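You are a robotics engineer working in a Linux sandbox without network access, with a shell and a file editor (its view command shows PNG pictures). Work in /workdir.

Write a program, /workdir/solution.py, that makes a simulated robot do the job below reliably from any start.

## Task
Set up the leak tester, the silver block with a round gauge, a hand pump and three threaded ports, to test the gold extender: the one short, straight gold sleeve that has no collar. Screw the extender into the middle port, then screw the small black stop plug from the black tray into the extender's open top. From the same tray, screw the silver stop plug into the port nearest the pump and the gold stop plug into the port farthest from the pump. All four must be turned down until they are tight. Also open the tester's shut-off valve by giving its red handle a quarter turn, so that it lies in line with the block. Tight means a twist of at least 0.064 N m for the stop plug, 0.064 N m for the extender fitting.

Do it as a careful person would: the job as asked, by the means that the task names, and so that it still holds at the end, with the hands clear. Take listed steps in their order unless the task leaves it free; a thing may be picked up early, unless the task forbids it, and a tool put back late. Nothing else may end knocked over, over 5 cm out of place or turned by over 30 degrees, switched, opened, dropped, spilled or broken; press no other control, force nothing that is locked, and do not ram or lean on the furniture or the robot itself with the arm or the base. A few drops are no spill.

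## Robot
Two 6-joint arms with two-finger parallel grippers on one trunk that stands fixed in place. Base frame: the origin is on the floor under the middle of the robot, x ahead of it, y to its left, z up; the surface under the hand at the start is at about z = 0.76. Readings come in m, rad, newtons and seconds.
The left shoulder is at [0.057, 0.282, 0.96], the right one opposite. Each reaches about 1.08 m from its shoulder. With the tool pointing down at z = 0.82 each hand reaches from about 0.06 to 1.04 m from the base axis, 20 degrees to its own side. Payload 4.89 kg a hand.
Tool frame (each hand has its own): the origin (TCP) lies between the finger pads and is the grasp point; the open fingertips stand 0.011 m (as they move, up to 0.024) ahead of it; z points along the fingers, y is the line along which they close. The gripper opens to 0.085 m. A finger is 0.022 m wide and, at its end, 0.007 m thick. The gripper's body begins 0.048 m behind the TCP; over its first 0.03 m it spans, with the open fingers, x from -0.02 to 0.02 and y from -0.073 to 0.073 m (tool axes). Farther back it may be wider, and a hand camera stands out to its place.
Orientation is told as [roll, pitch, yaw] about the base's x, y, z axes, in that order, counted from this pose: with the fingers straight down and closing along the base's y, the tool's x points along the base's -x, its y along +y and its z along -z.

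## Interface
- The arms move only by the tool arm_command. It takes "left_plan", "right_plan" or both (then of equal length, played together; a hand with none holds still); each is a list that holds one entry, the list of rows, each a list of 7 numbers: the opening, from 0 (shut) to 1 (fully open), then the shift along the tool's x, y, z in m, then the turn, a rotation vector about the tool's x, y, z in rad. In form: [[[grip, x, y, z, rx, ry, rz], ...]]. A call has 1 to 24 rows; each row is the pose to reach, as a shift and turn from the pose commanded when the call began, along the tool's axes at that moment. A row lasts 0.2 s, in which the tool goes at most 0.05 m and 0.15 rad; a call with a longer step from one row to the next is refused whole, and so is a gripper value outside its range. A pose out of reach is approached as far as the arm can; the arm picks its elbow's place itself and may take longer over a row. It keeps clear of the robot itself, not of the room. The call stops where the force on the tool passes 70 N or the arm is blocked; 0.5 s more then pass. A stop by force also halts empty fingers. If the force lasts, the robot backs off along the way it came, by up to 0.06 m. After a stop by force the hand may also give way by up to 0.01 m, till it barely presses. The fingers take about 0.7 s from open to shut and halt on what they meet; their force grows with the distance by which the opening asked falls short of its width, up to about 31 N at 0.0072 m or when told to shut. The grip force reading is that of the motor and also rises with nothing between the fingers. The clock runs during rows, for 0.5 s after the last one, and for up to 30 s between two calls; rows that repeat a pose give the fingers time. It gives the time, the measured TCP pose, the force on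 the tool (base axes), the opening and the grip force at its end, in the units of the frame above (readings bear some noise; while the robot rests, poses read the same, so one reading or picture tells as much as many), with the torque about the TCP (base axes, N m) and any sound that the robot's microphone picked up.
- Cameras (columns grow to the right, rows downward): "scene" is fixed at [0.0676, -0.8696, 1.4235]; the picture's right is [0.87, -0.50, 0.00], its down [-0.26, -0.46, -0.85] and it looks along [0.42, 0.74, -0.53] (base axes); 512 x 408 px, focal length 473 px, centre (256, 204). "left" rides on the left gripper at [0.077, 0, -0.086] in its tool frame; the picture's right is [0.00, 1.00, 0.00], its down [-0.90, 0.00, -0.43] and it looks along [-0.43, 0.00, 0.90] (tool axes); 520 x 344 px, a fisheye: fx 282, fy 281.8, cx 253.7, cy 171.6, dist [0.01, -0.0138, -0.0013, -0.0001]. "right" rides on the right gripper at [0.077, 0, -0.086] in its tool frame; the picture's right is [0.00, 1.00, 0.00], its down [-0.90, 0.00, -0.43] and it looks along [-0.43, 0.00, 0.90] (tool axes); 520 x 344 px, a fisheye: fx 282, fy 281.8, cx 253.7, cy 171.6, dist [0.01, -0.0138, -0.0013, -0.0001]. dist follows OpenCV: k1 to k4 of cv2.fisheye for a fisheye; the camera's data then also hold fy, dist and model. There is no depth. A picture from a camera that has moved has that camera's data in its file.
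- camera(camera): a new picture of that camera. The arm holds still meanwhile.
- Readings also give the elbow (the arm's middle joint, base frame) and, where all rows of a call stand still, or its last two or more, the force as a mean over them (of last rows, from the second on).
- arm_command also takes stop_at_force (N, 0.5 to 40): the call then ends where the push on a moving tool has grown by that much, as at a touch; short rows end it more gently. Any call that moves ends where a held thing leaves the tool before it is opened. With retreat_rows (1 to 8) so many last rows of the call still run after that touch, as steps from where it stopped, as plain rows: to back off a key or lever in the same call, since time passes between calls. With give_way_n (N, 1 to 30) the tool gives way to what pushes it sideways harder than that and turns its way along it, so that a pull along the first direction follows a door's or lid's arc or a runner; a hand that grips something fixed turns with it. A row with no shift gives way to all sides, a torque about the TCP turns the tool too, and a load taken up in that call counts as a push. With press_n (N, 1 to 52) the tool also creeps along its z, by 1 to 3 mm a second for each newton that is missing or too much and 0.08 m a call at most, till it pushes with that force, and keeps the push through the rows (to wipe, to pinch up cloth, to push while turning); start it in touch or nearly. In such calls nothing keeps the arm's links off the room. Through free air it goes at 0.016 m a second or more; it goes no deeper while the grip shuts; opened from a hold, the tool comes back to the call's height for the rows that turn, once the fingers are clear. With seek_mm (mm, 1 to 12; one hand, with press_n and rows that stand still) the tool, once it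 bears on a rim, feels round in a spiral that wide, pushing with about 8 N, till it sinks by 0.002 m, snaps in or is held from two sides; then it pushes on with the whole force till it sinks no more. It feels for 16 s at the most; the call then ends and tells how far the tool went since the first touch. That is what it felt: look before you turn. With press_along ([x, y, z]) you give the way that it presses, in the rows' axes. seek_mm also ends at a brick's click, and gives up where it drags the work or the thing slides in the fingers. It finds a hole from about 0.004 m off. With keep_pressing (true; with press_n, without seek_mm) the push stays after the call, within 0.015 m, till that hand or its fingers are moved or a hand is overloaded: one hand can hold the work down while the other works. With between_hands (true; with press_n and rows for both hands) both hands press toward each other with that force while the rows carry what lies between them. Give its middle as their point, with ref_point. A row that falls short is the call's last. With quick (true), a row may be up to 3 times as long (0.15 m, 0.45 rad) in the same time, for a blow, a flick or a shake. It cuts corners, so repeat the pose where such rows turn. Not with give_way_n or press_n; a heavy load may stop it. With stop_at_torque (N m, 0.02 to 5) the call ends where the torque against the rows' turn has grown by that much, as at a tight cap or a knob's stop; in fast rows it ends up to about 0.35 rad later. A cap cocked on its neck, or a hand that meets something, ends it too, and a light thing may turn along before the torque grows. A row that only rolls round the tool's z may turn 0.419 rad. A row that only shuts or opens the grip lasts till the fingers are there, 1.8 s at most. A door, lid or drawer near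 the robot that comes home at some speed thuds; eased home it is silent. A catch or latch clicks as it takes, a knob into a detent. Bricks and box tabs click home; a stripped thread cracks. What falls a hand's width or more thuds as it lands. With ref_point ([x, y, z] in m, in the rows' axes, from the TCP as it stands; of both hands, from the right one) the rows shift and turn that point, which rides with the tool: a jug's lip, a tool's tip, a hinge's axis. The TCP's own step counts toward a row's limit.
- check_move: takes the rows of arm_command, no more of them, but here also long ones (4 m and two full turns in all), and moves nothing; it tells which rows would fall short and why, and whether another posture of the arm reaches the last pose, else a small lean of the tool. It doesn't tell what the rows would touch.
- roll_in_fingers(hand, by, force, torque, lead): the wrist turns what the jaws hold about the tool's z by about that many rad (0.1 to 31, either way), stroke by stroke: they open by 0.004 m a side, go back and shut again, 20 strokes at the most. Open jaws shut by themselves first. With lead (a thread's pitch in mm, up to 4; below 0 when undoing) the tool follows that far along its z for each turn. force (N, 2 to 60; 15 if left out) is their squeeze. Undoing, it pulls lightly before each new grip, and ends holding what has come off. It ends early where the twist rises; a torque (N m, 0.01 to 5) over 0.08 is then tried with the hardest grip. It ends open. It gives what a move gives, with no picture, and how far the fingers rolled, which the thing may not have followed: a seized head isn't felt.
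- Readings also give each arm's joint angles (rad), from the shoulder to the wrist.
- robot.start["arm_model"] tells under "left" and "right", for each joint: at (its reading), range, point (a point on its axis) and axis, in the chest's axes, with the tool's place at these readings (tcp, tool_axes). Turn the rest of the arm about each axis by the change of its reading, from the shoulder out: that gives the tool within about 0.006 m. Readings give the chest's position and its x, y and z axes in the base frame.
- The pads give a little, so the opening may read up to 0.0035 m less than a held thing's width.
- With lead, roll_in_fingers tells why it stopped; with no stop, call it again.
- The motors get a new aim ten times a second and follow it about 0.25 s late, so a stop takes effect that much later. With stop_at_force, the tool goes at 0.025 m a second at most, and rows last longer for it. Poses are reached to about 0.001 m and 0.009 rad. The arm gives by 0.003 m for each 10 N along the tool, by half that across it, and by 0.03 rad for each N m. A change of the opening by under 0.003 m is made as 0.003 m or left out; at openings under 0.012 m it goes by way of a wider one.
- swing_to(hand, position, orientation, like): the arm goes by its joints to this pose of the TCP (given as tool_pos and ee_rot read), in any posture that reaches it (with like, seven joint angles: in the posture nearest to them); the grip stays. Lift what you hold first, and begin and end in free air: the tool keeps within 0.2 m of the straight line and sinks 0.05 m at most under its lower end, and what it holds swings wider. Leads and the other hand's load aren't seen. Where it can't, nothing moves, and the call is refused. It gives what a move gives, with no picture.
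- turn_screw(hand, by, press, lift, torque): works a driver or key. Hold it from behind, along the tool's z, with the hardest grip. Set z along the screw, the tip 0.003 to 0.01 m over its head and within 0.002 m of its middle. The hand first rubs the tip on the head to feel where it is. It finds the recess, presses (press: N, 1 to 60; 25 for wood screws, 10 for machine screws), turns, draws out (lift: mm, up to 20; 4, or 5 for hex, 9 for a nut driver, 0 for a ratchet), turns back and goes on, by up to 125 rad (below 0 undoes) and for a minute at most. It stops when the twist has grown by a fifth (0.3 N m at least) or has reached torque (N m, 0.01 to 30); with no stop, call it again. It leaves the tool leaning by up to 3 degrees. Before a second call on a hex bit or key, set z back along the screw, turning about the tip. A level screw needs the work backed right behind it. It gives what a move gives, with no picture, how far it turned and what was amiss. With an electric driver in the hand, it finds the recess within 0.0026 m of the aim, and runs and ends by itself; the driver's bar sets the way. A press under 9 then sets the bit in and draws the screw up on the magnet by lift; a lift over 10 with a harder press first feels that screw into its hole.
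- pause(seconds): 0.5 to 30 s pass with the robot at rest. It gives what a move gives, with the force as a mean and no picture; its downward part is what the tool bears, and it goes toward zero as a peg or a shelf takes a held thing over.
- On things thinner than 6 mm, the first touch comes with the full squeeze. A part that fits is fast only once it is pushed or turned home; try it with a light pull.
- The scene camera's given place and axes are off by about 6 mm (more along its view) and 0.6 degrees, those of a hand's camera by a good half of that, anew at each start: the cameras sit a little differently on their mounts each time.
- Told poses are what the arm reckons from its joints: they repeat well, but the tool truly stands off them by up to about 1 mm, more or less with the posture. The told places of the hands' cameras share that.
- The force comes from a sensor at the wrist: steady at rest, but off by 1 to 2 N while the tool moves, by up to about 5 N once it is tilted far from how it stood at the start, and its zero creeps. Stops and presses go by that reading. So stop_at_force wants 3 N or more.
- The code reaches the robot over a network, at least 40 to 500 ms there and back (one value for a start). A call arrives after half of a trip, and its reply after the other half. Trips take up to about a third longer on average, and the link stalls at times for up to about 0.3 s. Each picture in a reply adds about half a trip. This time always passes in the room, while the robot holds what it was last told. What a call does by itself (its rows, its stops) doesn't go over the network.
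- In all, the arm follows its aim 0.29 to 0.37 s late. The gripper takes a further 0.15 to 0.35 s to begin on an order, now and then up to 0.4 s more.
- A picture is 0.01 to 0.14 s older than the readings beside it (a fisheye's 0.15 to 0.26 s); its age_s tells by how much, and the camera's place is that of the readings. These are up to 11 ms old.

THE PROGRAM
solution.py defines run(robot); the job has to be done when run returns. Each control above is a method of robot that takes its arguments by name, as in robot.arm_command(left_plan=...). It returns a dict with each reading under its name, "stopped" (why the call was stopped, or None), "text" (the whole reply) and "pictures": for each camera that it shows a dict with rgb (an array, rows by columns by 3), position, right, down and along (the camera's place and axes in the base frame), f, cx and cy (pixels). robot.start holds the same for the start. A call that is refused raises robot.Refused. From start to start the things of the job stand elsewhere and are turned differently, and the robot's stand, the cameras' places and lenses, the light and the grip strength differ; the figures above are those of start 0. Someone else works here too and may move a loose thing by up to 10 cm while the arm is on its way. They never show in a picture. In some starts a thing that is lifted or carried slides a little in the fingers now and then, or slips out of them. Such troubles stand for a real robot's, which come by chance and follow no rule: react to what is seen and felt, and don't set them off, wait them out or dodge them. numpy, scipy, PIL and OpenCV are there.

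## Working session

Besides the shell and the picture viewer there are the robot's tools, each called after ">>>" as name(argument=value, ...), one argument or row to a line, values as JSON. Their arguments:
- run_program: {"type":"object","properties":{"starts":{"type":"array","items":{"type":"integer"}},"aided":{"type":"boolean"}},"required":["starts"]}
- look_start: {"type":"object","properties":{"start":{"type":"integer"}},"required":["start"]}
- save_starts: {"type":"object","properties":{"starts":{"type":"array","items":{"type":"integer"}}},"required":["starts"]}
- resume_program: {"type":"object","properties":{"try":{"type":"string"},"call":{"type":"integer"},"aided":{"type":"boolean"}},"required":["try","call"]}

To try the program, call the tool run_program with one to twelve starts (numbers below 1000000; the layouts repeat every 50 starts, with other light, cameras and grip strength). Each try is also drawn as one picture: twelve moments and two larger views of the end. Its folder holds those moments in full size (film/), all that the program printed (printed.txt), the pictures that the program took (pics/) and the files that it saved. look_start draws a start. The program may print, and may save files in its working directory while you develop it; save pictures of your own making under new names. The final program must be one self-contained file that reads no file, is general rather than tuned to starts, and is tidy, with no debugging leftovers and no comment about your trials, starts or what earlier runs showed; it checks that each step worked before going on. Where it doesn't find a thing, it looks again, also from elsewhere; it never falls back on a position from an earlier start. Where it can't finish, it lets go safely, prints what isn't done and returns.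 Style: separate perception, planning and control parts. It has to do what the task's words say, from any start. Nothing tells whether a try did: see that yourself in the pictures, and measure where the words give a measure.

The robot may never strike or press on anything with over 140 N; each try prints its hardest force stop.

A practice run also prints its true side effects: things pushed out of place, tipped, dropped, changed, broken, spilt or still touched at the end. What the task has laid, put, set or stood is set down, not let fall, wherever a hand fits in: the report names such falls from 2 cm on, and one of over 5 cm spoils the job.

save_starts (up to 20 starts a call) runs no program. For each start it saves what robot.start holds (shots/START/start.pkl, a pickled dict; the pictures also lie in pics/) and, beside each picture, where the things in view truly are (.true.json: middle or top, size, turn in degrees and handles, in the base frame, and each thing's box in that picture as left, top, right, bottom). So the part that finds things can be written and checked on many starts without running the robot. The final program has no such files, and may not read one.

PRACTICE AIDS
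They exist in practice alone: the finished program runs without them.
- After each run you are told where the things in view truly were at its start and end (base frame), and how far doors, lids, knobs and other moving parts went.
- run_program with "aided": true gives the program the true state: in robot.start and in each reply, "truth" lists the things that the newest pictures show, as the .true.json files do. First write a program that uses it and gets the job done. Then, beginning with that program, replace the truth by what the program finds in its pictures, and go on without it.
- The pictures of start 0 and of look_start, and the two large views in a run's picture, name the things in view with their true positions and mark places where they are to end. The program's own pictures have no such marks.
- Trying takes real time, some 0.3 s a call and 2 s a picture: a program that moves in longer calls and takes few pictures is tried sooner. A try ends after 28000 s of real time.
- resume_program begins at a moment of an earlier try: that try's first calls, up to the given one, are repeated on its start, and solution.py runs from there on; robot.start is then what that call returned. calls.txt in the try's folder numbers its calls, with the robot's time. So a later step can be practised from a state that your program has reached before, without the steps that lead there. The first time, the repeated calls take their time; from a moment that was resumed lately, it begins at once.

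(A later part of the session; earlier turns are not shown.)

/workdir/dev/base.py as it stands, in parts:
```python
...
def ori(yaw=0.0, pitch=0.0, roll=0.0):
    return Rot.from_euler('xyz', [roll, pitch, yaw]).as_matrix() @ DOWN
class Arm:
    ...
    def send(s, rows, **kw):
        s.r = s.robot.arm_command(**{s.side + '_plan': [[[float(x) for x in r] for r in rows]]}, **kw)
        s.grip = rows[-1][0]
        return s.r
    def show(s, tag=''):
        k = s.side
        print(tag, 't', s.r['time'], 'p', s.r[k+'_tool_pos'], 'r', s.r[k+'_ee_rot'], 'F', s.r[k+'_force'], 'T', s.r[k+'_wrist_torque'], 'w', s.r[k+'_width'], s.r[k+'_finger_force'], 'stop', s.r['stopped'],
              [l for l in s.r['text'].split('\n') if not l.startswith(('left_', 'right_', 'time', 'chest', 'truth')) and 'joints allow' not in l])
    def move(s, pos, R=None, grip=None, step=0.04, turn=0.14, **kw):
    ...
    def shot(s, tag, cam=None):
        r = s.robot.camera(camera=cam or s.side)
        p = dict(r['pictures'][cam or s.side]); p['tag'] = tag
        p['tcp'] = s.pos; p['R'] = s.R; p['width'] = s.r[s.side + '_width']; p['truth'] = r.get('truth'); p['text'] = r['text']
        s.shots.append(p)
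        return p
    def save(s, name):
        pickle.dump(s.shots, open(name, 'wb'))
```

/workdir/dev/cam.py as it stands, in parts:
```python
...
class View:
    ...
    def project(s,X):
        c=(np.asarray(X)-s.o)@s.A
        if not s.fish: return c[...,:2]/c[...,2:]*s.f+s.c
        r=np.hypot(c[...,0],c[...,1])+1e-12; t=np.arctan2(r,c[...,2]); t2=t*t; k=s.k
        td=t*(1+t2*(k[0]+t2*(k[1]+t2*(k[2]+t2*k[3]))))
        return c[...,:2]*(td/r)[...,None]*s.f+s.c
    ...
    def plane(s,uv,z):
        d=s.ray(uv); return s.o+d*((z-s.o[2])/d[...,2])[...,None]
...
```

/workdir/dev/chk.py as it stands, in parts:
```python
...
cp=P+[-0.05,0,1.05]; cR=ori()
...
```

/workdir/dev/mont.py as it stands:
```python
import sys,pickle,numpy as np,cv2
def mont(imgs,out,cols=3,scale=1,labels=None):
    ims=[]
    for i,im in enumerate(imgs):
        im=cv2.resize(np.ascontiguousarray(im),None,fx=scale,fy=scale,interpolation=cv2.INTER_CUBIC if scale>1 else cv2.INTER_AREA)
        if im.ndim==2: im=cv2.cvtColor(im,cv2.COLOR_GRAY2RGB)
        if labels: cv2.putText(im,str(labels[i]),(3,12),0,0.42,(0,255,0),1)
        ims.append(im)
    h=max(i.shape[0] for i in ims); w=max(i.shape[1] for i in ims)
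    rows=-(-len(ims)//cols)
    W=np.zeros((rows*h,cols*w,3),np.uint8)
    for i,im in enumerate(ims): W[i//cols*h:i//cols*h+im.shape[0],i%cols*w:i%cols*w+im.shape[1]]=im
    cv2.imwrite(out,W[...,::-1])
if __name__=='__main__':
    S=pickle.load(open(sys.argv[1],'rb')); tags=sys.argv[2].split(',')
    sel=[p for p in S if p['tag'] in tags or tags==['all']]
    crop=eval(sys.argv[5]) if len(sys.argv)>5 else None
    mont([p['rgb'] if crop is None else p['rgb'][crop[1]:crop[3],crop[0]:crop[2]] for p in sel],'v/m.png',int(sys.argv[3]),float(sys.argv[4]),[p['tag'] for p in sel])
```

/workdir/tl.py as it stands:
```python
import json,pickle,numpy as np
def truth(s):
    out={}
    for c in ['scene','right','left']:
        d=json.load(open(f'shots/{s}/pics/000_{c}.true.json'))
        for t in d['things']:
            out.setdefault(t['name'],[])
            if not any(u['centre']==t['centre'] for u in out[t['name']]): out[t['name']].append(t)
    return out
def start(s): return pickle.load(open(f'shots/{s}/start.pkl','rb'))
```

```bash
cd /workdir && cat > dev/e3.py <<'EOF'
def run(robot):
    T = {t['name']: t for t in robot.start['truth']}
    P = np.array(T['second test port']['centre']); P[2] = 0
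    b = Arm(robot, 'right'); b.move([0.45, -0.6, 1.1])
    a = Arm(robot, 'left'); a.r = b.r
    a.move(P + [-0.05, 0, 1.05], ori())
    a.move(P + [-0.03, 0, 0.88], ori())
    z = [1, 0, 0, 0, 0, 0, 0]
    a.send([z] * 3)
    a.shot('ref')
    a.shot('same')
    for k, m in [(1, .02), (2, .02), (3, .02), (6, .14), (1, .001), (6, 0.01), (1, .02), (2, .02)]:
        for sg in (1, -1):
            r = list(z); r[k] = sg * m
            a.send([r, r, r, r, z, z, z]); a.show(); a.shot('%d %+.3f' % (k, sg * m))
    for k, m in [(1, .02), (2, .02), (3, .02), (6, .14)]:
        r = list(z); r[k] = -m
        a.send([r, r, r, r, z]); a.show(); a.shot('quick %d' % k)
    a.move(a.pos + [0, 0, 0.2])
    a.save('shots.pkl')
EOF
cat dev/base.py dev/e3.py > solution.py
```

```text
(no output)
```

>>> run_program(
  starts=[1],
  aided=true,
)

```text
start 1: the program ran to its end; ended at 71 s after 47 calls; force stops 0; side effects: none; picture: runs/005_start1/film.png
truly, at the start (base frame, m): second test port middle [0.545, 0.155, 0.796], turned -90.0 degrees; extender fitting middle [0.523, -0.272, 0.77], turned 70.0 degrees; first test port middle [0.545, 0.201, 0.796], turned -90.0 degrees; third test port middle [0.545, 0.109, 0.796], turned -90.0 degrees; shut-off valve middle [0.583, 0.235, 0.809], turned to 90.0 degrees (shut 0.0, open 90.0); air pump plunger middle [0.583, 0.273, 0.92], slid to -0.0 (shut 0.0, open 0.05); elbow fitting swivel middle [0.566, -0.154, 0.769], turned to -0.0 degrees (shut 0.0, open 360.0); elbow fitting swivel middle [0.566, -0.174, 0.769], turned to -0.0 degrees (shut 0.0, open 360.0); elbow fitting middle [0.581, -0.156, 0.769], turned -90.0 degrees; elbow fitting middle [0.581, -0.175, 0.769], turned -90.0 degrees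; elbow fitting swivel middle [0.568, -0.194, 0.769], turned to -0.0 degrees (shut 0.0, open 360.0); poly bag middle [0.569, -0.118, 0.77], turned -90.0 degrees; elbow fitting middle [0.583, -0.195, 0.769], turned -88.0 degrees; elbow fitting swivel middle [0.604, -0.152, 0.769], turned to -0.0 degrees (shut 0.0, open 360.0); elbow fitting swivel middle [0.604, -0.171, 0.769], turned to 0.0 degrees (shut 0.0, open 360.0); elbow fitting middle [0.619, -0.152, 0.77], turned -45.0 degrees
truly, at the end (base frame, m): second test port middle [0.545, 0.155, 0.796], turned -90.0 degrees; extender fitting middle [0.523, -0.272, 0.77], turned 70.0 degrees; first test port middle [0.545, 0.201, 0.796], turned -90.0 degrees; third test port middle [0.545, 0.109, 0.796], turned -90.0 degrees; shut-off valve middle [0.583, 0.235, 0.809], turned to 90.0 degrees (shut 0.0, open 90.0); air pump plunger middle [0.583, 0.273, 0.92], slid to -0.0 (shut 0.0, open 0.05); pressure needle middle [0.578, 0.171, 0.834], turned to -0.0 degrees (shut 0.0, open 265.0); vent button middle [0.59, 0.107, 0.792], slid to -0.0 (shut 0.0, open 0.003); stop plug middle [0.395, 0.09, 0.769], turned -9.0 degrees; bottle cap middle [0.82, 0.235, 0.943], turned -102.0 degrees; stop plug middle [0.379, 0.07, 0.769], turned -72.0 degrees; plug tray middle [0.4, 0.05, 0.767], turned -90.0 degrees; zip bag middle [0.567, -0.542, 0.766], turned -91.0 degrees; zip bag middle [0.588, -0.58, 0.765], turned -90.0 degrees; zip bag middle [0.583, -0.606, 0.764], turned -90.0 degrees; stop plug middle [0.397, 0.011, 0.769], turned -37.0 degrees
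truly, parts that move: shut-off valve turns from 0 (shut) to 90 (open) degrees: 90 at the start, 90 to 90 on the way, 90 at the end; air pump plunger slides from 0 (shut) to 50 (open) mm: -0 at the start, -0 to -0 on the way, -0 at the end; elbow fitting swivel turns from 0 (shut) to 360 (open) degrees: -0 at the start, -0 to -0 on the way, -0 at the end; elbow fitting swivel turns from 0 (shut) to 360 (open) degrees: -0 at the start, -0 to -0 on the way, -0 at the end; elbow fitting swivel turns from 0 (shut) to 360 (open) degrees: -0 at the start, -0 to -0 on the way, -0 at the end; elbow fitting swivel turns from 0 (shut) to 360 (open) degrees: -0 at the start, -0 to -0 on the way, -0 at the end; elbow fitting swivel turns from 0 (shut) to 360 (open) degrees: 0 at the start, 0 to 0 on the way, 0 at the end; vent button slides from 0 (shut) to 3 (open) mm: -0 at the start, -0 to -0 on the way, -0 at the end
 t 12.8 p [0.5154, 0.1543, 0.8796] r [-0.007, 0.0, 0.0] F [0.3, -0.2, -0.7] T [0.04, 0.04, -0.01] w 0.0853 0.0 stop None []
 t 15.8 p [0.5153, 0.1544, 0.8796] r [-0.007, 0.0, 0.0] F [0.6, 0.1, -0.3] T [0.01, 0.1, -0.01] w 0.0853 0.0 stop None []
 t 18.8 p [0.5154, 0.1544, 0.8797] r [-0.007, 0.0, 0.0] F [0.0, 0.5, -0.3] T [-0.06, 0.03, 0.0] w 0.0853 0.2 stop None []
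 t 21.7 p [0.5155, 0.1546, 0.8796] r [-0.007, 0.0, 0.0] F [0.3, -0.4, -0.2] T [0.05, 0.03, 0.0] w 0.0853 0.0 stop None []
 t 24.8 p [0.5158, 0.1544, 0.8797] r [-0.007, 0.0, 0.0] F [0.1, 0.3, -0.6] T [-0.02, 0.02, -0.02] w 0.0853 0.1 stop None []
 t 27.8 p [0.5149, 0.1547, 0.8797] r [-0.007, 0.0, 0.0] F [0.5, 0.1, -0.3] T [0.0, 0.08, 0.01] w 0.0853 0.0 stop None []
 t 30.8 p [0.5149, 0.1547, 0.8798] r [-0.007, 0.0, -0.002] F [0.2, 0.1, -0.2] T [0.0, 0.04, 0.02] w 0.0853 0.0 stop None []
 t 33.9 p [0.5149, 0.1547, 0.8797] r [-0.007, 0.0, 0.0] F [0.2, -0.2, 0.1] T [0.04, 0.03, 0.01] w 0.0853 0.0 stop None []
 t 36.9 p [0.5149, 0.1547, 0.8797] r [-0.007, 0.0, 0.0] F [0.4, -0.3, -0.2] T [0.06, 0.06, 0.0] w 0.0853 0.1 stop None []
 t 39.8 p [0.5159, 0.1544, 0.8796] r [-0.007, 0.0, 0.0] F [0.1, -0.1, -0.1] T [0.02, 0.02, 0.0] w 0.0853 0.1 stop None []
 t 42.8 p [0.5147, 0.1546, 0.8798] r [-0.007, 0.0, 0.0] F [0.2, -0.2, -0.4] T [0.04, 0.03, -0.01] w 0.0853 0.1 stop None []
 t 45.9 p [0.5147, 0.1546, 0.8798] r [-0.007, 0.0, 0.0] F [0.3, 0.1, -0.5] T [-0.02, 0.04, -0.01] w 0.0853 0.0 stop None []
 t 48.9 p [0.5151, 0.1543, 0.8797] r [-0.007, 0.0, 0.0] F [-0.1, -0.2, -0.2] T [0.04, 0.0, 0.0] w 0.0853 0.1 stop None []
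 t 51.9 p [0.515, 0.1543, 0.8795] r [-0.007, 0.0, 0.0] F [0.4, -0.4, -0.4] T [0.07, 0.07, 0.0] w 0.0853 0.1 stop None []
 t 54.9 p [0.515, 0.1544, 0.8799] r [-0.007, 0.0, 0.0] F [0.2, 0.4, -0.6] T [-0.05, 0.04, 0.0] w 0.0853 0.0 stop None []
 t 57.9 p [0.515, 0.1545, 0.8799] r [-0.007, 0.0, 0.0] F [0.2, -0.1, -0.5] T [0.03, 0.02, -0.01] w 0.0853 0.1 stop None []
 t 60.5 p [0.5149, 0.1546, 0.8797] r [-0.007, 0.0, 0.0] F [0.7, -0.1, -0.3] T [0.03, 0.14, -0.02] w 0.0853 0.0 stop None []
 t 63.1 p [0.5148, 0.1542, 0.8797] r [-0.009, 0.0, 0.0] F [0.1, -0.6, -0.2] T [0.1, 0.01, -0.02] w 0.0853 0.1 stop None []
 t 65.7 p [0.5148, 0.1544, 0.8802] r [-0.007, 0.002, 0.0] F [0.2, 0.2, 0.0] T [-0.01, 0.03, 0.01] w 0.0853 0.0 stop None []
 t 68.3 p [0.5149, 0.1544, 0.8801] r [-0.007, 0.0, -0.002] F [0.2, -0.2, -0.2] T [0.06, 0.05, 0.0] w 0.0853 0.1 stop None []
```

```bash
cd /workdir && cat > dev/chk2.py <<'EOF'
from cam import *
import glob
from scipy.optimize import least_squares
S=pickle.load(open(sorted(glob.glob('runs/*/shots.pkl'))[-1],'rb'))
g=lambda p:cv2.cvtColor(p['rgb'],cv2.COLOR_RGB2GRAY)
v0=View(S[0]); g0=g(S[0])
mask=np.zeros_like(g0); mask[10:205,20:500]=1
pts=cv2.goodFeaturesToTrack(g0,150,0.02,6,mask=mask).reshape(-1,2)
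X=v0.plane(pts,0.785); port=np.array([0.545,0.155,0.801])
tm=S[0]['R'].T@(v0.o-S[0]['tcp']); Rm=S[0]['R'].T@v0.A
for p in S[1:]:
    q,st,_=cv2.calcOpticalFlowPyrLK(g0,g(p),pts,None,winSize=(15,15))
    x=least_squares(lambda x:(View(S[0],x).project(X)-q).ravel(),np.zeros(6),x_scale=1e-3,loss='cauchy',f_scale=0.1).x
    v=View(p); told=np.r_[v0.A.T@(v.o-v0.o),Rot.from_matrix(v0.A.T@v.A).as_rotvec()]
    tc=np.r_[v0.A.T@(p['tcp']+p['R']@tm-v0.o),Rot.from_matrix(v0.A.T@p['R']@Rm).as_rotvec()]
    sh=lambda x:(View(S[0],x).project(port)-v0.project(port)).round(2)
    print(p['tag'],'seen',(x*1e3).round(1),sh(x),'| cam',(told*1e3).round(1),sh(told),'| tcp',sh(tc))
EOF
python3 dev/chk2.py
```

```text
same seen [ 0.   0.  -0.   0.1 -0.2 -0.2] [ 0.   -0.04] | cam [ 0.   0.   0.  -0.1 -0.  -0. ] [ 0.   -0.02] | tcp [0. 0.]
1 +0.020 seen [ 0.2  0.5  0.1  0.8 -0.  -0.1] [-0.22 -0.47] | cam [ 0.1  0.4  0.2 -0.1  0.  -0. ] [-0.15 -0.52] | tcp [-0.14 -0.36]
1 -0.020 seen [ 0.4  0.4  0.   0.9 -0.8 -0.2] [-0.39 -0.29] | cam [ 0.2  0.3  0.1  0.  -0.   0. ] [-0.28 -0.36] | tcp [-0.29 -0.24]
2 +0.020 seen [ 0.4  0.5 -0.   0.4 -0.5 -0.1] [-0.46 -0.64] | cam [0.3 0.4 0.1 0.  0.  0. ] [-0.43 -0.56] | tcp [-0.29 -0.44]
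2 -0.020 seen [ 0.5  0.6  0.1  0.6 -0.6  0.1] [-0.58 -0.73] | cam [ 0.3  0.5  0.2 -0.1  0.1 -0. ] [-0.45 -0.63] | tcp [-0.58 -0.49]
3 +0.020 seen [ 0.6  0.3  0.2 -0.7 -0.9  0.1] [-0.58 -0.63] | cam [0.3 0.4 0.4 0.  0.  0. ] [-0.43 -0.45] | tcp [-0.28 -0.93]
3 -0.020 seen [ 0.5 -0.  -0.1  0.  -0.4 -0.3] [-0.63  0.05] | cam [ 0.4 -0.  -0.1 -0.   0.  -0. ] [-0.59  0.03] | tcp [-0.72  0.16]
6 +0.140 seen [ 0.9  0.1 -0.2  0.7 -2.3  1.4] [-0.61 -0.  ] | cam [ 0.8  0.  -0.  -0.  -1.2  1.8] [-0.76 -0.02] | tcp [-0.63  0.08]
6 -0.140 seen [ 0.7 -0.2 -0.1 -0.6 -1.  -0.5] [-0.71  0.1 ] | cam [ 0.5 -0.   0.1  0.2  0.1 -1. ] [-0.79  0.13] | tcp [-0.72  0.16]
1 +0.001 seen [ 0.5  0.2 -0.1  1.1 -0.5 -0.9] [-0.67  0.03] | cam [ 0.5  0.  -0.   0.1  0.1 -1. ] [-0.79  0.02] | tcp [-0.72  0.16]
1 -0.001 seen [ 0.6  0.7  0.3 -1.  -0.9 -0.6] [-0.68 -1.18] | cam [ 0.4  0.7  0.1  0.5  0.3 -0.9] [-0.68 -0.87] | tcp [-0.28 -0.97]
6 +0.010 seen [ 0.6  0.4 -0.1  2.2 -0.7 -0.7] [-0.69  0.08] | cam [ 0.6 -0.1 -0.   0.2  0.3 -0.9] [-0.98  0.18] | tcp [-0.58  0.32]
6 -0.010 seen [ 0.6  0.4 -0.1  2.8 -0.9 -0.6] [-0.71  0.16] | cam [ 0.6 -0.1  0.   0.3  0.2 -0.9] [-0.96  0.28] | tcp [-0.58  0.32]
1 +0.020 seen [ 0.1  0.   0.1 -0.5 -0.1 -0.9] [-0.2  -0.19] | cam [ 0.3  0.2  0.2  0.3  0.2 -0.9] [-0.53 -0.2 ] | tcp [-0.14 -0.08]
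1 -0.020 seen [ 0.3  0.4  0.3  2.3 -0.6 -0.5] [-0.28  0.18] | cam [ 0.4  0.   0.4  0.4  0.2 -0.8] [-0.66  0.18] | tcp [-0.15  0.2 ]
2 +0.020 seen [ 0.4  0.  -0.1 -0.6 -0.6 -0.9] [-0.49 -0.21] | cam [ 0.5  0.2  0.1  0.3  0.2 -0.9] [-0.8  -0.16] | tcp [-0.29 -0.12]
2 -0.020 seen [ 0.5  0.1 -0.   0.2 -0.7 -0.9] [-0.54 -0.07] | cam [ 0.5  0.2  0.1  0.3  0.2 -0.8] [-0.82 -0.16] | tcp [-0.43 -0.12]
quick 1 seen [ 0.4  0.1 -0.1 -0.3 -0.1 -0.9] [-0.58 -0.23] | cam [ 0.7  0.2  0.1  0.2  0.2 -1. ] [-1.12 -0.2 ] | tcp [-0.58  0.16]
quick 2 seen [ 0.4  0.4  0.1  2.3 -1.1 -1.1] [-0.27  0.11] | cam [ 0.5  0.1  0.4  0.4  0.1 -1.1] [-0.78  0.1 ] | tcp [0.23 0.29]
quick 3 seen [ 0.3  0.  -0.4  0.2 -0.3 -0.7] [-0.38 -0.08] | cam [ 0.5  0.2 -0.1  0.6  0.2 -0.8] [-0.82 -0.11] | tcp [-0.29  0.13]
quick 6 seen [ 0.6 -0.1 -0.4 -1.1 -1.7  1.6] [-0.28 -0.23] | cam [ 0.7  0.2 -0.1  0.5 -0.9  1.6] [-0.69 -0.16] | tcp [-0.2  -0.15]
```

```bash
cd /workdir && cat > dev/side.py <<'EOF'
from cam import *
from mont import mont
S={p['tag']:p for p in pickle.load(open('runs/004_start1/shots.pkl','rb'))}
fix=np.array([1.4,1.9,9.6,0.5,-1.8,4.4])/1e3
def slab(tag,o,u,w,hu,hw,res,step=0.01):
    v=View(S[tag],fix); o,u,w=map(np.array,(o,u,w))
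    a=np.arange(-hu,hu,res); b=np.arange(hw,-hw,-res)
    X=o+a[None,:,None]*u+b[:,None,None]*w
    im=cv2.remap(v.rgb,v.project(X).astype(np.float32),None,cv2.INTER_CUBIC); im=(255*(im/255.)**0.7).astype(np.uint8)
    ov=im.copy()
    for k in np.arange(-20,21):
        x=int(round((k*step+hu)/res)); y=int(round((hw-k*step)/res)); c=(255,0,255) if k==0 else (0,255,255)
        cv2.line(ov,(x,0),(x,9999),c,1); cv2.line(ov,(0,y),(9999,y),c,1)
    return cv2.addWeighted(im,0.7,ov,0.3,0)
ims=[slab('t8',[0.575,0.155,0.82],[1,0,0],[0,0,1],0.06,0.06,0.00025),
slab('t7',[0.583,0.235,0.82],[0,-1,0],[0,0,1],0.06,0.06,0.00025),
slab('t2',[0.583,0.235,0.80],[1,0,0],[0,0,1],0.06,0.06,0.00025),
slab('t1',[0.583,0.235,0.814],[0,-1,0],[1,0,0],0.06,0.06,0.00025),
slab('e2',[0.523,-0.272,0.77],[0,-1,0],[0,0,1],0.024,0.024,0.0001,0.005),
slab('y5',[0.397,0.011,0.77],[0,-1,0],[0,0,1],0.024,0.024,0.0001,0.005),
slab('t4',[0.545,0.155,0.801],[0,-1,0],[1,0,0],0.024,0.024,0.0001,0.005),
slab('e1',[0.523,-0.272,0.78],[0,-1,0],[1,0,0],0.024,0.024,0.0001,0.005),
slab('y4',[0.39,0.08,0.7745],[0,-1,0],[1,0,0],0.048,0.048,0.0002,0.01)]
mont(ims,'v/m.png',3)
EOF
python3 dev/side.py
```

```text
(no output)
```

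View /workdir/v/m.png

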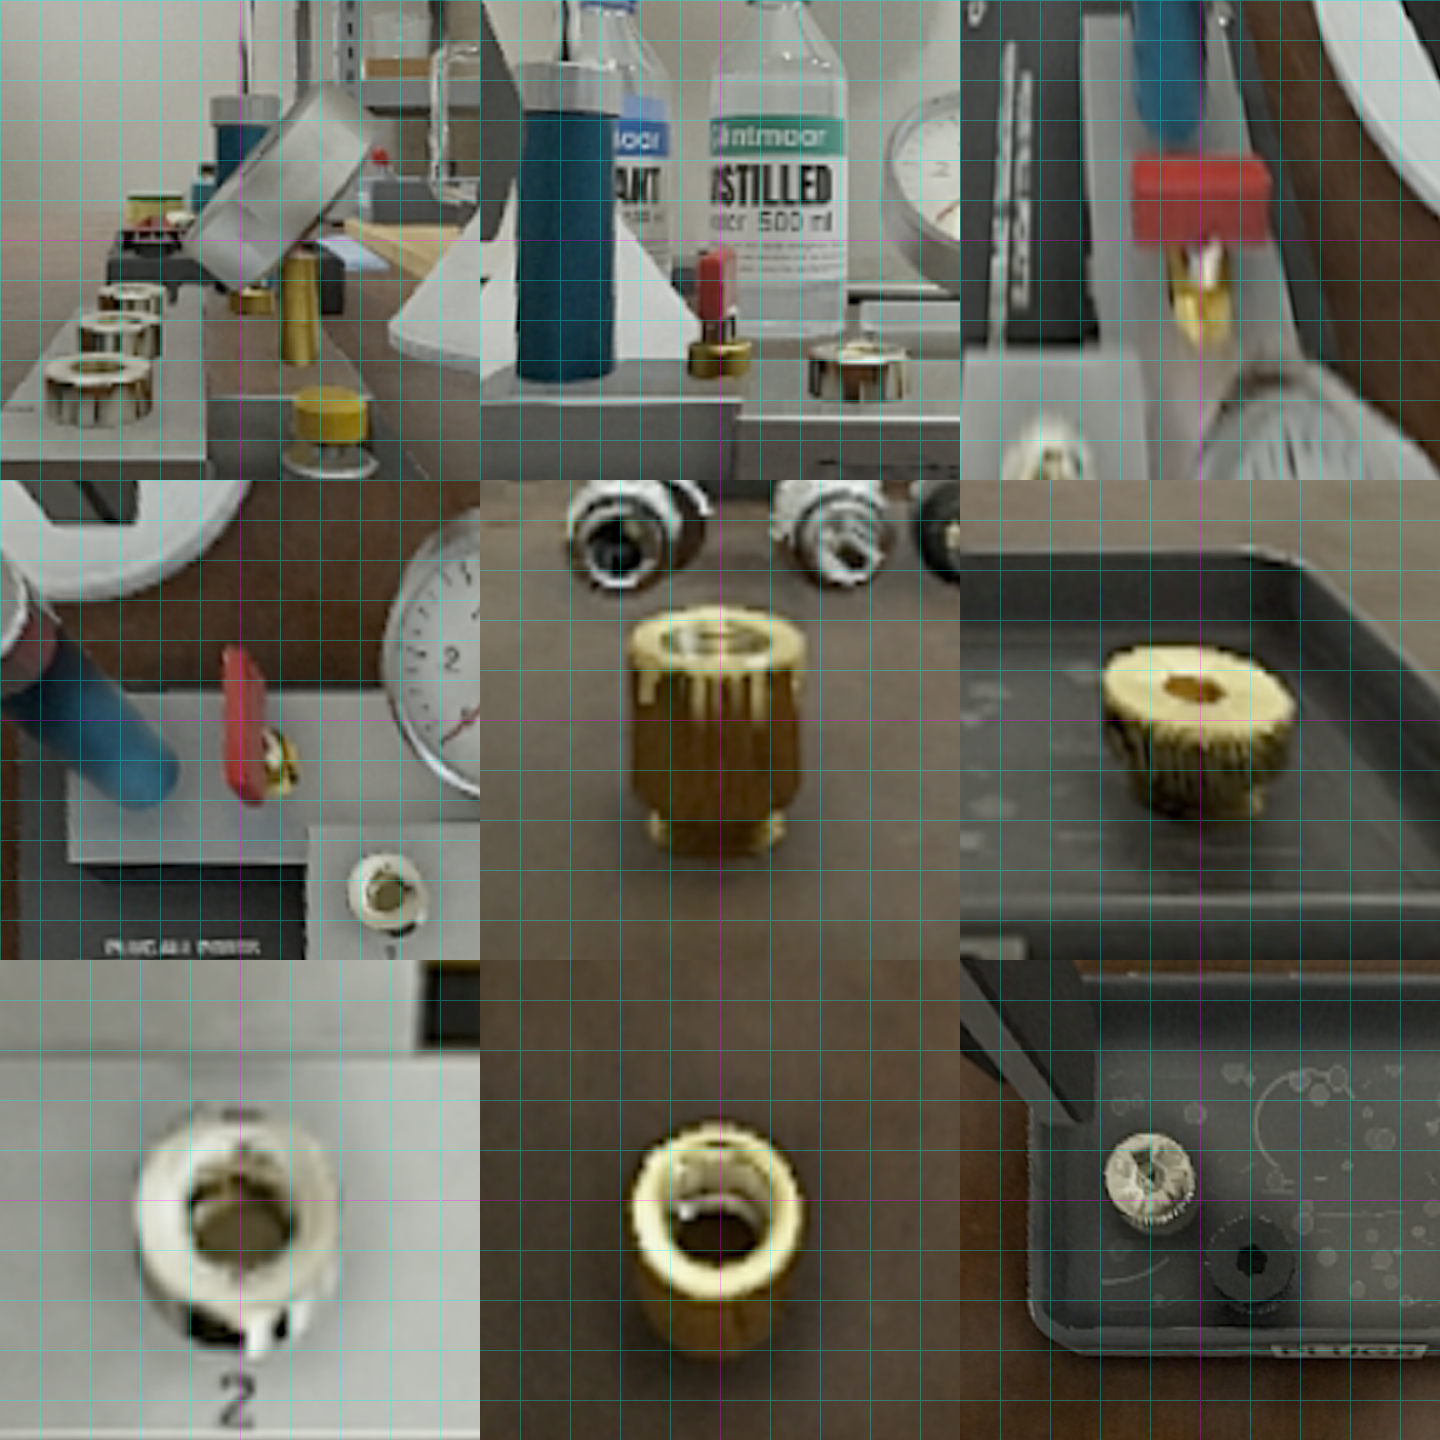

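```bash
cd /workdir
cat > dev/base.py <<'EOF'
import numpy as np, cv2, pickle
from scipy.spatial.transform import Rotation as Rot
DOWN = np.diag([-1.0, 1.0, -1.0])
def ori(yaw=0.0, pitch=0.0, roll=0.0):
    return Rot.from_euler('xyz', [roll, pitch, yaw]).as_matrix() @ DOWN
class Arm:
    def __init__(s, robot, side):
        s.robot, s.side, s.r = robot, side, robot.start
        s.grip = min(1.0, s.r[side + '_width'] / 0.085)
        if s.r[side + '_finger_force'] > 8: s.grip = 0.0
        s.shots = []
        s.cp = s.pos; e = np.array(s.r[side + '_ee_rot']); e[abs(e) < 0.012] = 0; s.cR = Rot.from_euler('xyz', e).as_matrix() @ DOWN
        s.watch = ['extender fitting']
    @property
    def pos(s): return np.array(s.r[s.side + '_tool_pos'])
    @property
    def R(s): return Rot.from_euler('xyz', s.r[s.side + '_ee_rot']).as_matrix() @ DOWN
    def send(s, rows, **kw):
        s.r = s.robot.arm_command(**{s.side + '_plan': [[[float(x) for x in r] for r in rows]]}, **kw)
        s.grip = rows[-1][0]
        s.cp = s.cp + s.cR @ np.array(rows[-1][1:4]); s.cR = s.cR @ Rot.from_rotvec(rows[-1][4:7]).as_matrix()
        if s.r['stopped'] or 'press_n' in kw:
            s.cp[2] = s.pos[2] - 0.0003 * s.r[s.side + '_force'][2]
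        if s.r['stopped'] and 'stop_at_torque' in kw: s.cR = ori(s.r[s.side + '_ee_rot'][2])
        return s.r
    def show(s, tag=''):
        k = s.side
        tr = [(t['centre'], t.get('yaw', t.get('now')), t.get('tilt'), t.get('foot_top_z')) for t in s.r.get('truth') or [] if t['name'] in s.watch and np.linalg.norm(np.array(t['centre'][:2]) - s.pos[:2]) < 0.04]
        print(tag, 't', s.r['time'], 'p', s.r[k+'_tool_pos'], 'r', s.r[k+'_ee_rot'], 'F', s.r[k+'_force'], 'Tz', s.r[k+'_wrist_torque'][2], 'w', s.r[k+'_width'], s.r[k+'_finger_force'], *tr,
              *[l for l in s.r['text'].split('\n') if not l.startswith(('left_', 'right_', 'time', 'chest', 'truth')) and 'joints allow' not in l])
    def move(s, pos, R=None, grip=None, step=0.04, turn=0.14, hold=0, **kw):
        R = s.cR if R is None else R
        g = s.grip if grip is None else grip
        while True:
            d = s.cR.T @ (np.array(pos) - s.cp)
            w = Rot.from_matrix(s.cR.T @ R).as_rotvec()
            n = int(max(1, np.ceil(np.linalg.norm(d) / step), np.ceil(np.linalg.norm(w) / turn)))
            rows = [[g, *(d * min(i, n) / n), *(w * min(i, n) / n)] for i in range(1, min(n + hold, 24) + 1)]
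            s.send(rows, **kw)
            if n <= 24 or s.r['stopped']: return s.r
    def setgrip(s, width):
        return s.send([[min(1, width / 0.085), 0, 0, 0, 0, 0, 0]])
    def rest(s, t=0.5):
        s.r = s.robot.pause(seconds=t)
    def shot(s, tag, cam=None):
        r = s.robot.camera(camera=cam or s.side)
        p = dict(r['pictures'][cam or s.side]); p['tag'] = tag
        p['tcp'] = s.pos; p['R'] = s.R; p['width'] = s.r[s.side + '_width']; p['truth'] = r.get('truth'); p['text'] = r['text']
        s.shots.append(p)
        return p
    def save(s, name):
        pickle.dump(s.shots, open(name, 'wb'))
EOF
cat > dev/e4.py <<'EOF'
def run(robot):
    T = {t['name']: t for t in robot.start['truth']}
    P = np.array(T['second test port']['centre']); P[2] = 0
    E = np.array(T['extender fitting']['centre']); E[2] = 0
    b = Arm(robot, 'right'); b.move([0.45, -0.6, 1.1])
    a = Arm(robot, 'left'); a.r = b.r
    a.move(E + [0, 0, 1.0], ori(), 0.03 / 0.085)
    a.move(E + [0, 0, 0.83], hold=1); a.shot('above')
    a.move(E + [0, 0, 0.7955], step=0.01); a.show('down')
    a.setgrip(0); a.show('shut'); a.shot('held0')
    a.move(E + [0, 0, 0.90]); a.show('lift'); a.shot('held1')
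    a.move(P + [-0.03, 0, 0.90]); a.move(P + [0, 0, 0.86], hold=1); a.shot('over')
    a.move(P + [0, 0, 0.842], hold=1); a.shot('over2'); a.show('over')
    a.move(P + [0, 0, 0.832], step=0.0007, stop_at_force=4); a.show('touch'); a.shot('touch')
    a.send([[0, 0, 0, 0, 0, 0, 0]] * 5, press_n=4); a.show('press')
    a.send([[0, 0, 0, 0, 0, 0, -0.09 * i] for i in range(1, 5)]); a.show('back')
    for k in range(8):
        a.send([[0, 0, 0, 0, 0, 0, 0.12 * i] for i in range(1, 7)], press_n=4, stop_at_torque=0.1); a.show('turn')
        a.setgrip(0.021); a.show('  open')
        a.move(a.cp, ori(0.36), turn=0.4)
        a.setgrip(0); a.show('  shut')
    a.shot('end')
    a.rest()
    a.save('shots.pkl')
EOF
cat dev/base.py dev/e4.py > solution.py
```

```text
(no output)
```

>>> run_program(
  starts=[1],
  aided=true,
)

```text
start 1: the program ran to its end; ended at 93 s after 52 calls; force stops 0; side effects: extender is still touched; picture: runs/006_start1/film.png
truly, at the start (base frame, m): second test port middle [0.545, 0.155, 0.796], turned -90.0 degrees; extender fitting middle [0.523, -0.272, 0.77], turned 70.0 degrees; first test port middle [0.545, 0.201, 0.796], turned -90.0 degrees; third test port middle [0.545, 0.109, 0.796], turned -90.0 degrees; shut-off valve middle [0.583, 0.235, 0.809], turned to 90.0 degrees (shut 0.0, open 90.0); air pump plunger middle [0.583, 0.273, 0.92], slid to -0.0 (shut 0.0, open 0.05); elbow fitting swivel middle [0.566, -0.154, 0.769], turned to -0.0 degrees (shut 0.0, open 360.0); elbow fitting swivel middle [0.566, -0.174, 0.769], turned to -0.0 degrees (shut 0.0, open 360.0); elbow fitting middle [0.581, -0.156, 0.769], turned -90.0 degrees; elbow fitting middle [0.581, -0.175, 0.769], turned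 -90.0 degrees; elbow fitting swivel middle [0.568, -0.194, 0.769], turned to -0.0 degrees (shut 0.0, open 360.0); poly bag middle [0.569, -0.118, 0.77], turned -90.0 degrees; elbow fitting middle [0.583, -0.195, 0.769], turned -88.0 degrees; elbow fitting swivel middle [0.604, -0.152, 0.769], turned to -0.0 degrees (shut 0.0, open 360.0); elbow fitting swivel middle [0.604, -0.171, 0.769], turned to 0.0 degrees (shut 0.0, open 360.0); elbow fitting middle [0.619, -0.152, 0.77], turned -45.0 degrees
truly, at the end (base frame, m): second test port middle [0.545, 0.155, 0.796], turned -90.0 degrees; extender fitting middle [0.545, 0.155, 0.809], turned 106.0 degrees; first test port middle [0.545, 0.201, 0.796], turned -90.0 degrees; third test port middle [0.545, 0.109, 0.796], turned -90.0 degrees; shut-off valve middle [0.583, 0.235, 0.809], turned to 90.0 degrees (shut 0.0, open 90.0); pressure needle middle [0.578, 0.171, 0.834], turned to -0.0 degrees (shut 0.0, open 265.0); vent button middle [0.59, 0.107, 0.792], slid to -0.0 (shut 0.0, open 0.003); air pump plunger middle [0.583, 0.273, 0.92], slid to -0.0 (shut 0.0, open 0.05); stop plug middle [0.395, 0.09, 0.769], turned -9.0 degrees; plug tray middle [0.4, 0.05, 0.767], turned -90.0 degrees; stop plug middle [0.379, 0.07, 0.769], turned -72.0 degrees; stop plug middle [0.397, 0.011, 0.769], turned -37.0 degrees; funnel middle [0.705, 0.295, 0.822], turned -90.0 degrees; weighing tray middle [0.783, 0.131, 0.768], turned -92.0 degrees; poly bag middle [0.58, -0.068, 0.769], turned -90.0 degrees; poly bag middle [0.633, -0.073, 0.772], turned -90.0 degrees
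truly, parts that move: shut-off valve turns from 0 (shut) to 90 (open) degrees: 90 at the start, 90 to 90 on the way, 90 at the end; air pump plunger slides from 0 (shut) to 50 (open) mm: -0 at the start, -0 to -0 on the way, -0 at the end; elbow fitting swivel turns from 0 (shut) to 360 (open) degrees: -0 at the start, -0 to -0 on the way, -0 at the end; elbow fitting swivel turns from 0 (shut) to 360 (open) degrees: -0 at the start, -0 to -0 on the way, -0 at the end; elbow fitting swivel turns from 0 (shut) to 360 (open) degrees: -0 at the start, -0 to -0 on the way, -0 at the end; elbow fitting swivel turns from 0 (shut) to 360 (open) degrees: -0 at the start, -0 to -0 on the way, -0 at the end; elbow fitting swivel turns from 0 (shut) to 360 (open) degrees: 0 at the start, 0 to 0 on the way, 0 at the end; offset fitting swivel turns from 0 (shut) to 360 (open) degrees: 0 at the start, 0 to 0 on the way, 0 at the end
 -0.01 w 0.0208 0.1 ([0.545, 0.155, 0.81], -49.0, 0, [0.8, 0.82])
  shut t 53.6 p [0.5445, 0.1551, 0.8316] r [0.002, -0.002, 0.36] F [0.6, 0.1, -0.2] Tz -0.01 w 0.0172 34.6 ([0.545, 0.155, 0.81], -49.0, 0, [0.8, 0.82])
turn t 55.8 p [0.5445, 0.1552, 0.8315] r [0.002, -0.002, -0.358] F [-1.2, 0.7, 4.9] Tz 0.01 w 0.0172 34.9 ([0.545, 0.155, 0.81], -90.0, 0, [0.8, 0.82])
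  open t 58.4 p [0.5445, 0.1552, 0.8315] r [0.002, -0.002, -0.358] F [0.2, 0.2, -0.1] Tz -0.01 w 0.0208 0.0 ([0.545, 0.155, 0.81], -90.0, 0, [0.8, 0.82])
  shut t 61.5 p [0.5447, 0.155, 0.8301] r [0.003, -0.002, 0.358] F [0.4, -0.2, -0.2] Tz 0.0 w 0.0172 34.9 ([0.545, 0.155, 0.81], -90.0, 0, [0.8, 0.82])
turn t 63.7 p [0.5448, 0.1551, 0.8299] r [0.002, 0.002, -0.359] F [-0.3, 0.5, 2.6] Tz 0.02 w 0.0172 35.0 ([0.545, 0.155, 0.81], -131.0, 0, [0.8, 0.82])
  open t 65.3 p [0.5446, 0.155, 0.8288] r [0.002, 0.002, -0.359] F [0.2, 0.2, -0.3] Tz 0.0 w 0.0208 0.0 ([0.545, 0.155, 0.81], -131.0, 0, [0.8, 0.82])
  shut t 68.4 p [0.5446, 0.1549, 0.8289] r [0.003, 0.002, 0.356] F [0.7, -0.1, -0.1] Tz 0.01 w 0.0168 35.0 ([0.545, 0.155, 0.81], -131.0, 0, [0.8, 0.82])
turn t 70.7 p [0.5445, 0.155, 0.8287] r [0.003, 0.0, -0.354] F [-0.8, 0.2, 4.3] Tz 0.01 w 0.0168 35.1 ([0.545, 0.155, 0.81], -172.0, 0, [0.8, 0.819])
  open t 72.6 p [0.5445, 0.155, 0.8287] r [0.003, 0.0, -0.354] F [0.7, -0.5, -0.4] Tz 0.0 w 0.0208 0.0 ([0.545, 0.155, 0.81], -172.0, 0, [0.8, 0.819])
  shut t 75.7 p [0.5444, 0.1552, 0.8274] r [0.003, 0.0, 0.361] F [0.1, 0.4, -0.1] Tz 0.0 w 0.0172 35.0 ([0.545, 0.155, 0.81], -172.0, 0, [0.8, 0.819])
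turn t 77.9 p [0.5444, 0.1553, 0.8272] r [0.004, 0.0, -0.361] F [-0.1, 0.5, 2.5] Tz 0.01 w 0.0172 35.3 ([0.545, 0.155, 0.809], 147.0, 0, [0.8, 0.819])
  open t 80.1 p [0.5447, 0.1552, 0.8264] r [0.004, 0.0, -0.361] F [0.6, 0.1, -0.4] Tz -0.01 w 0.0208 0.0 ([0.545, 0.155, 0.809], 147.0, 0, [0.8, 0.819])
  shut t 83.2 p [0.5446, 0.1551, 0.8264] r [0.0, 0.0, 0.36] F [0.5, 0.2, -0.3] Tz -0.01 w 0.0168 34.7 ([0.545, 0.155, 0.809], 147.0, 0, [0.8, 0.819])
turn t 85.4 p [0.5446, 0.1553, 0.8262] r [-0.002, 0.0, -0.359] F [-0.9, 0.7, 4.8] Tz 0.02 w 0.0168 34.9 ([0.545, 0.155, 0.809], 106.0, 0, [0.799, 0.819])
  open t 87.5 p [0.5446, 0.1553, 0.8262] r [-0.002, 0.0, -0.359] F [0.4, 0.0, -0.2] Tz 0.0 w 0.0208 0.0 ([0.545, 0.155, 0.809], 106.0, 0, [0.8, 0.819])
  shut t 90.7 p [0.5444, 0.1549, 0.8246] r [0.0, 0.0, 0.356] F [0.7, -0.2, -0.2] Tz -0.02 w 0.0168 35.2 ([0.545, 0.155, 0.809], 106.0, 0, [0.799, 0.819])
```

```bash
cd /workdir && head -14 runs/006_start1/printed.txt | cut -c1-330; tail -4 runs/006_start1/calls.txt; python3 dev/mont.py runs/006_start1/shots.pkl held0,held1,over,over2,touch,end 3 3 "(170,150,340,290)"
```

```text
down t 12.2 p [0.5225, -0.2723, 0.7957] r [-0.002, 0.003, 0.0] F [0.1, 0.5, -0.2] Tz 0.0 w 0.0304 0.0 ([0.523, -0.272, 0.77], 70.0, 0, [0.76, 0.78])
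shut t 14.0 p [0.5225, -0.2723, 0.7955] r [-0.003, 0.003, 0.0] F [0.1, 0.1, -0.2] Tz 0.0 w 0.0172 35.1 ([0.523, -0.273, 0.77], 70.0, 0, [0.76, 0.78])
lift t 16.3 p [0.522, -0.2721, 0.8998] r [-0.002, 0.005, 0.0] F [-0.2, -0.1, -0.2] Tz 0.0 w 0.0172 34.7 ([0.523, -0.273, 0.874], 70.0, 0, [0.864, 0.884])
over t 23.8 p [0.5443, 0.1552, 0.8417] r [-0.002, 0.003, 0.0] F [0.6, 0.1, -0.5] Tz -0.01 w 0.0172 35.3 ([0.545, 0.155, 0.816], 70.0, 0, [0.806, 0.826])
touch t 27.1 p [0.5442, 0.1553, 0.8368] r [-0.002, 0.003, 0.0] F [-0.1, -0.1, -0.9] Tz -0.01 w 0.0172 34.6 ([0.545, 0.155, 0.811], 70.0, 0, [0.801, 0.82]) stopped in row 10 (left hand): the force on the tool changed by as much as was asked; the commanded pose now lies on the row's line, as far along as the tool got
press t 29.7 p [0.5442, 0.1553, 0.8368] r [-0.002, 0.003, 0.002] F [-1.0, 0.6, 4.4] Tz 0.02 w 0.0172 34.8 ([0.545, 0.155, 0.81], 70.0, 0, [0.801, 0.82])
back t 31.5 p [0.5449, 0.1553, 0.8369] r [0.0, 0.0, 0.351] F [-0.2, 1.1, 4.7] Tz -0.2 w 0.0168 34.8 ([0.545, 0.155, 0.811], 73.0, 0, [0.801, 0.82])
turn t 33.8 p [0.5449, 0.1552, 0.8367] r [-0.002, 0.0, -0.36] F [-0.2, 0.5, 2.4] Tz 0.01 w 0.0168 34.8 ([0.545, 0.155, 0.81], 33.0, 0, [0.801, 0.82])
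  open t 35.5 p [0.5448, 0.1552, 0.835] r [-0.002, 0.0, -0.361] F [0.0, 0.1, -0.4] Tz 0.01 w 0.0216 0.0 ([0.545, 0.155, 0.81], 33.0, 0, [0.801, 0.82])
  shut t 38.7 p [0.5447, 0.1552, 0.835] r [0.0, 0.0, 0.356] F [0.7, 0.2, -0.1] Tz 0.0 w 0.0172 34.1 ([0.545, 0.155, 0.81], 33.0, 0, [0.801, 0.82])
turn t 40.9 p [0.5446, 0.1552, 0.8349] r [0.0, -0.002, -0.36] F [-0.9, 0.2, 5.0] Tz 0.02 w 0.0172 34.7 ([0.545, 0.155, 0.81], -8.0, 0, [0.8, 0.82])
  open t 43.0 p [0.5446, 0.1552, 0.8349] r [0.0, -0.002, -0.36] F [0.2, -0.1, 0.1] Tz 0.01 w 0.0212 0.1 ([0.545, 0.155, 0.81], -8.0, 0, [0.8, 0.82])
  shut t 46.2 p [0.5443, 0.155, 0.8332] r [0.002, -0.002, 0.356] F [0.0, -0.3, -0.5] Tz -0.02 w 0.0168 34.5 ([0.545, 0.155, 0.81], -8.0, 0, [0.8, 0.82])
turn t 48.4 p [0.5443, 0.1551, 0.833] r [0.0, -0.002, -0.358] F [-1.0, 0.4, 5.2] Tz 0.0 w 0.0168 34.7 ([0.545, 0.155, 0.81], -49.0, 0, [0.8, 0.82])
49 89.0 s arm_command
50 90.7 s arm_command
51 91.0 s camera
52 92.6 s pause
```

View /workdir/v/m.png

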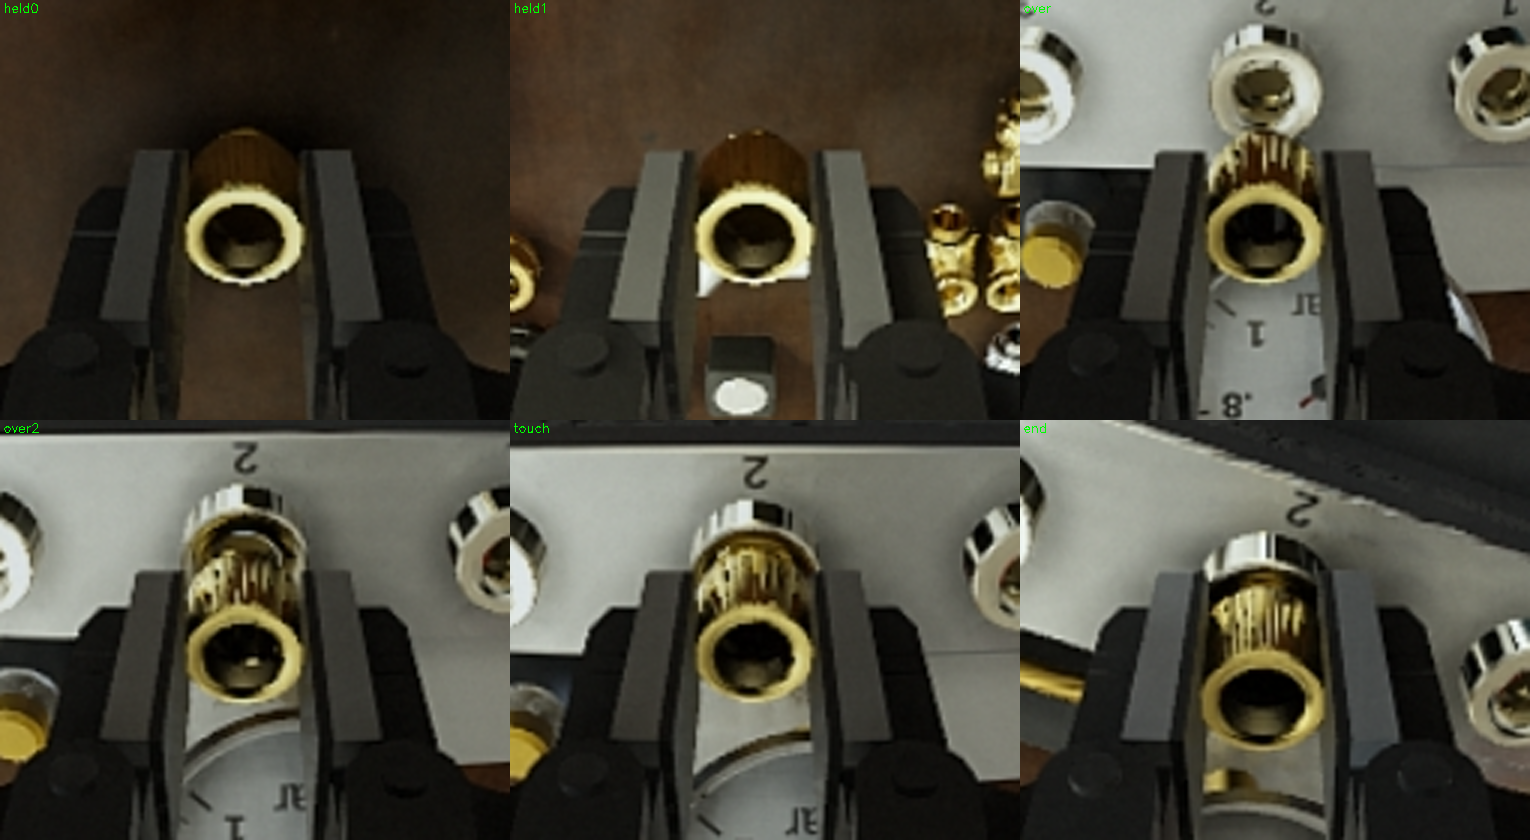

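```bash
cd /workdir && cat > dev/e5.py <<'EOF'
def run(robot):
    P = np.array([0.545, 0.155, 0])
    a = Arm(robot, 'left')
    a.setgrip(0.021)
    a.move(P + [0, 0, 0.8345], ori(0.0)); a.show('ready')
    a.r = robot.roll_in_fingers(hand='left', by=0.3, lead=1.337); a.show('roll')
    a.r = robot.roll_in_fingers(hand='left', by=0.1, lead=1.337); a.show('roll')
    a.cp = a.pos; a.cR = ori(a.r['left_ee_rot'][2]); a.grip = 0.021 / 0.085
    z = 0.8345
    for k in range(34):
        a.move(P + [0, 0, z], ori(0.36), turn=0.14)
        a.setgrip(0)
        a.send([[0, 0, 0, 0.12 * i * 0.000213, 0, 0, 0.12 * i] for i in range(1, 7)], stop_at_torque=0.1); a.show('turn %d' % k)
        z -= 0.72 * 0.000213
        if a.r['stopped']:
            a.rest(); a.show('   rest')
        a.setgrip(0.021)
    a.shot('end')
    a.rest()
    a.save('shots.pkl')
EOF
cat dev/base.py dev/e5.py > solution.py
```

```text
(no output)
```

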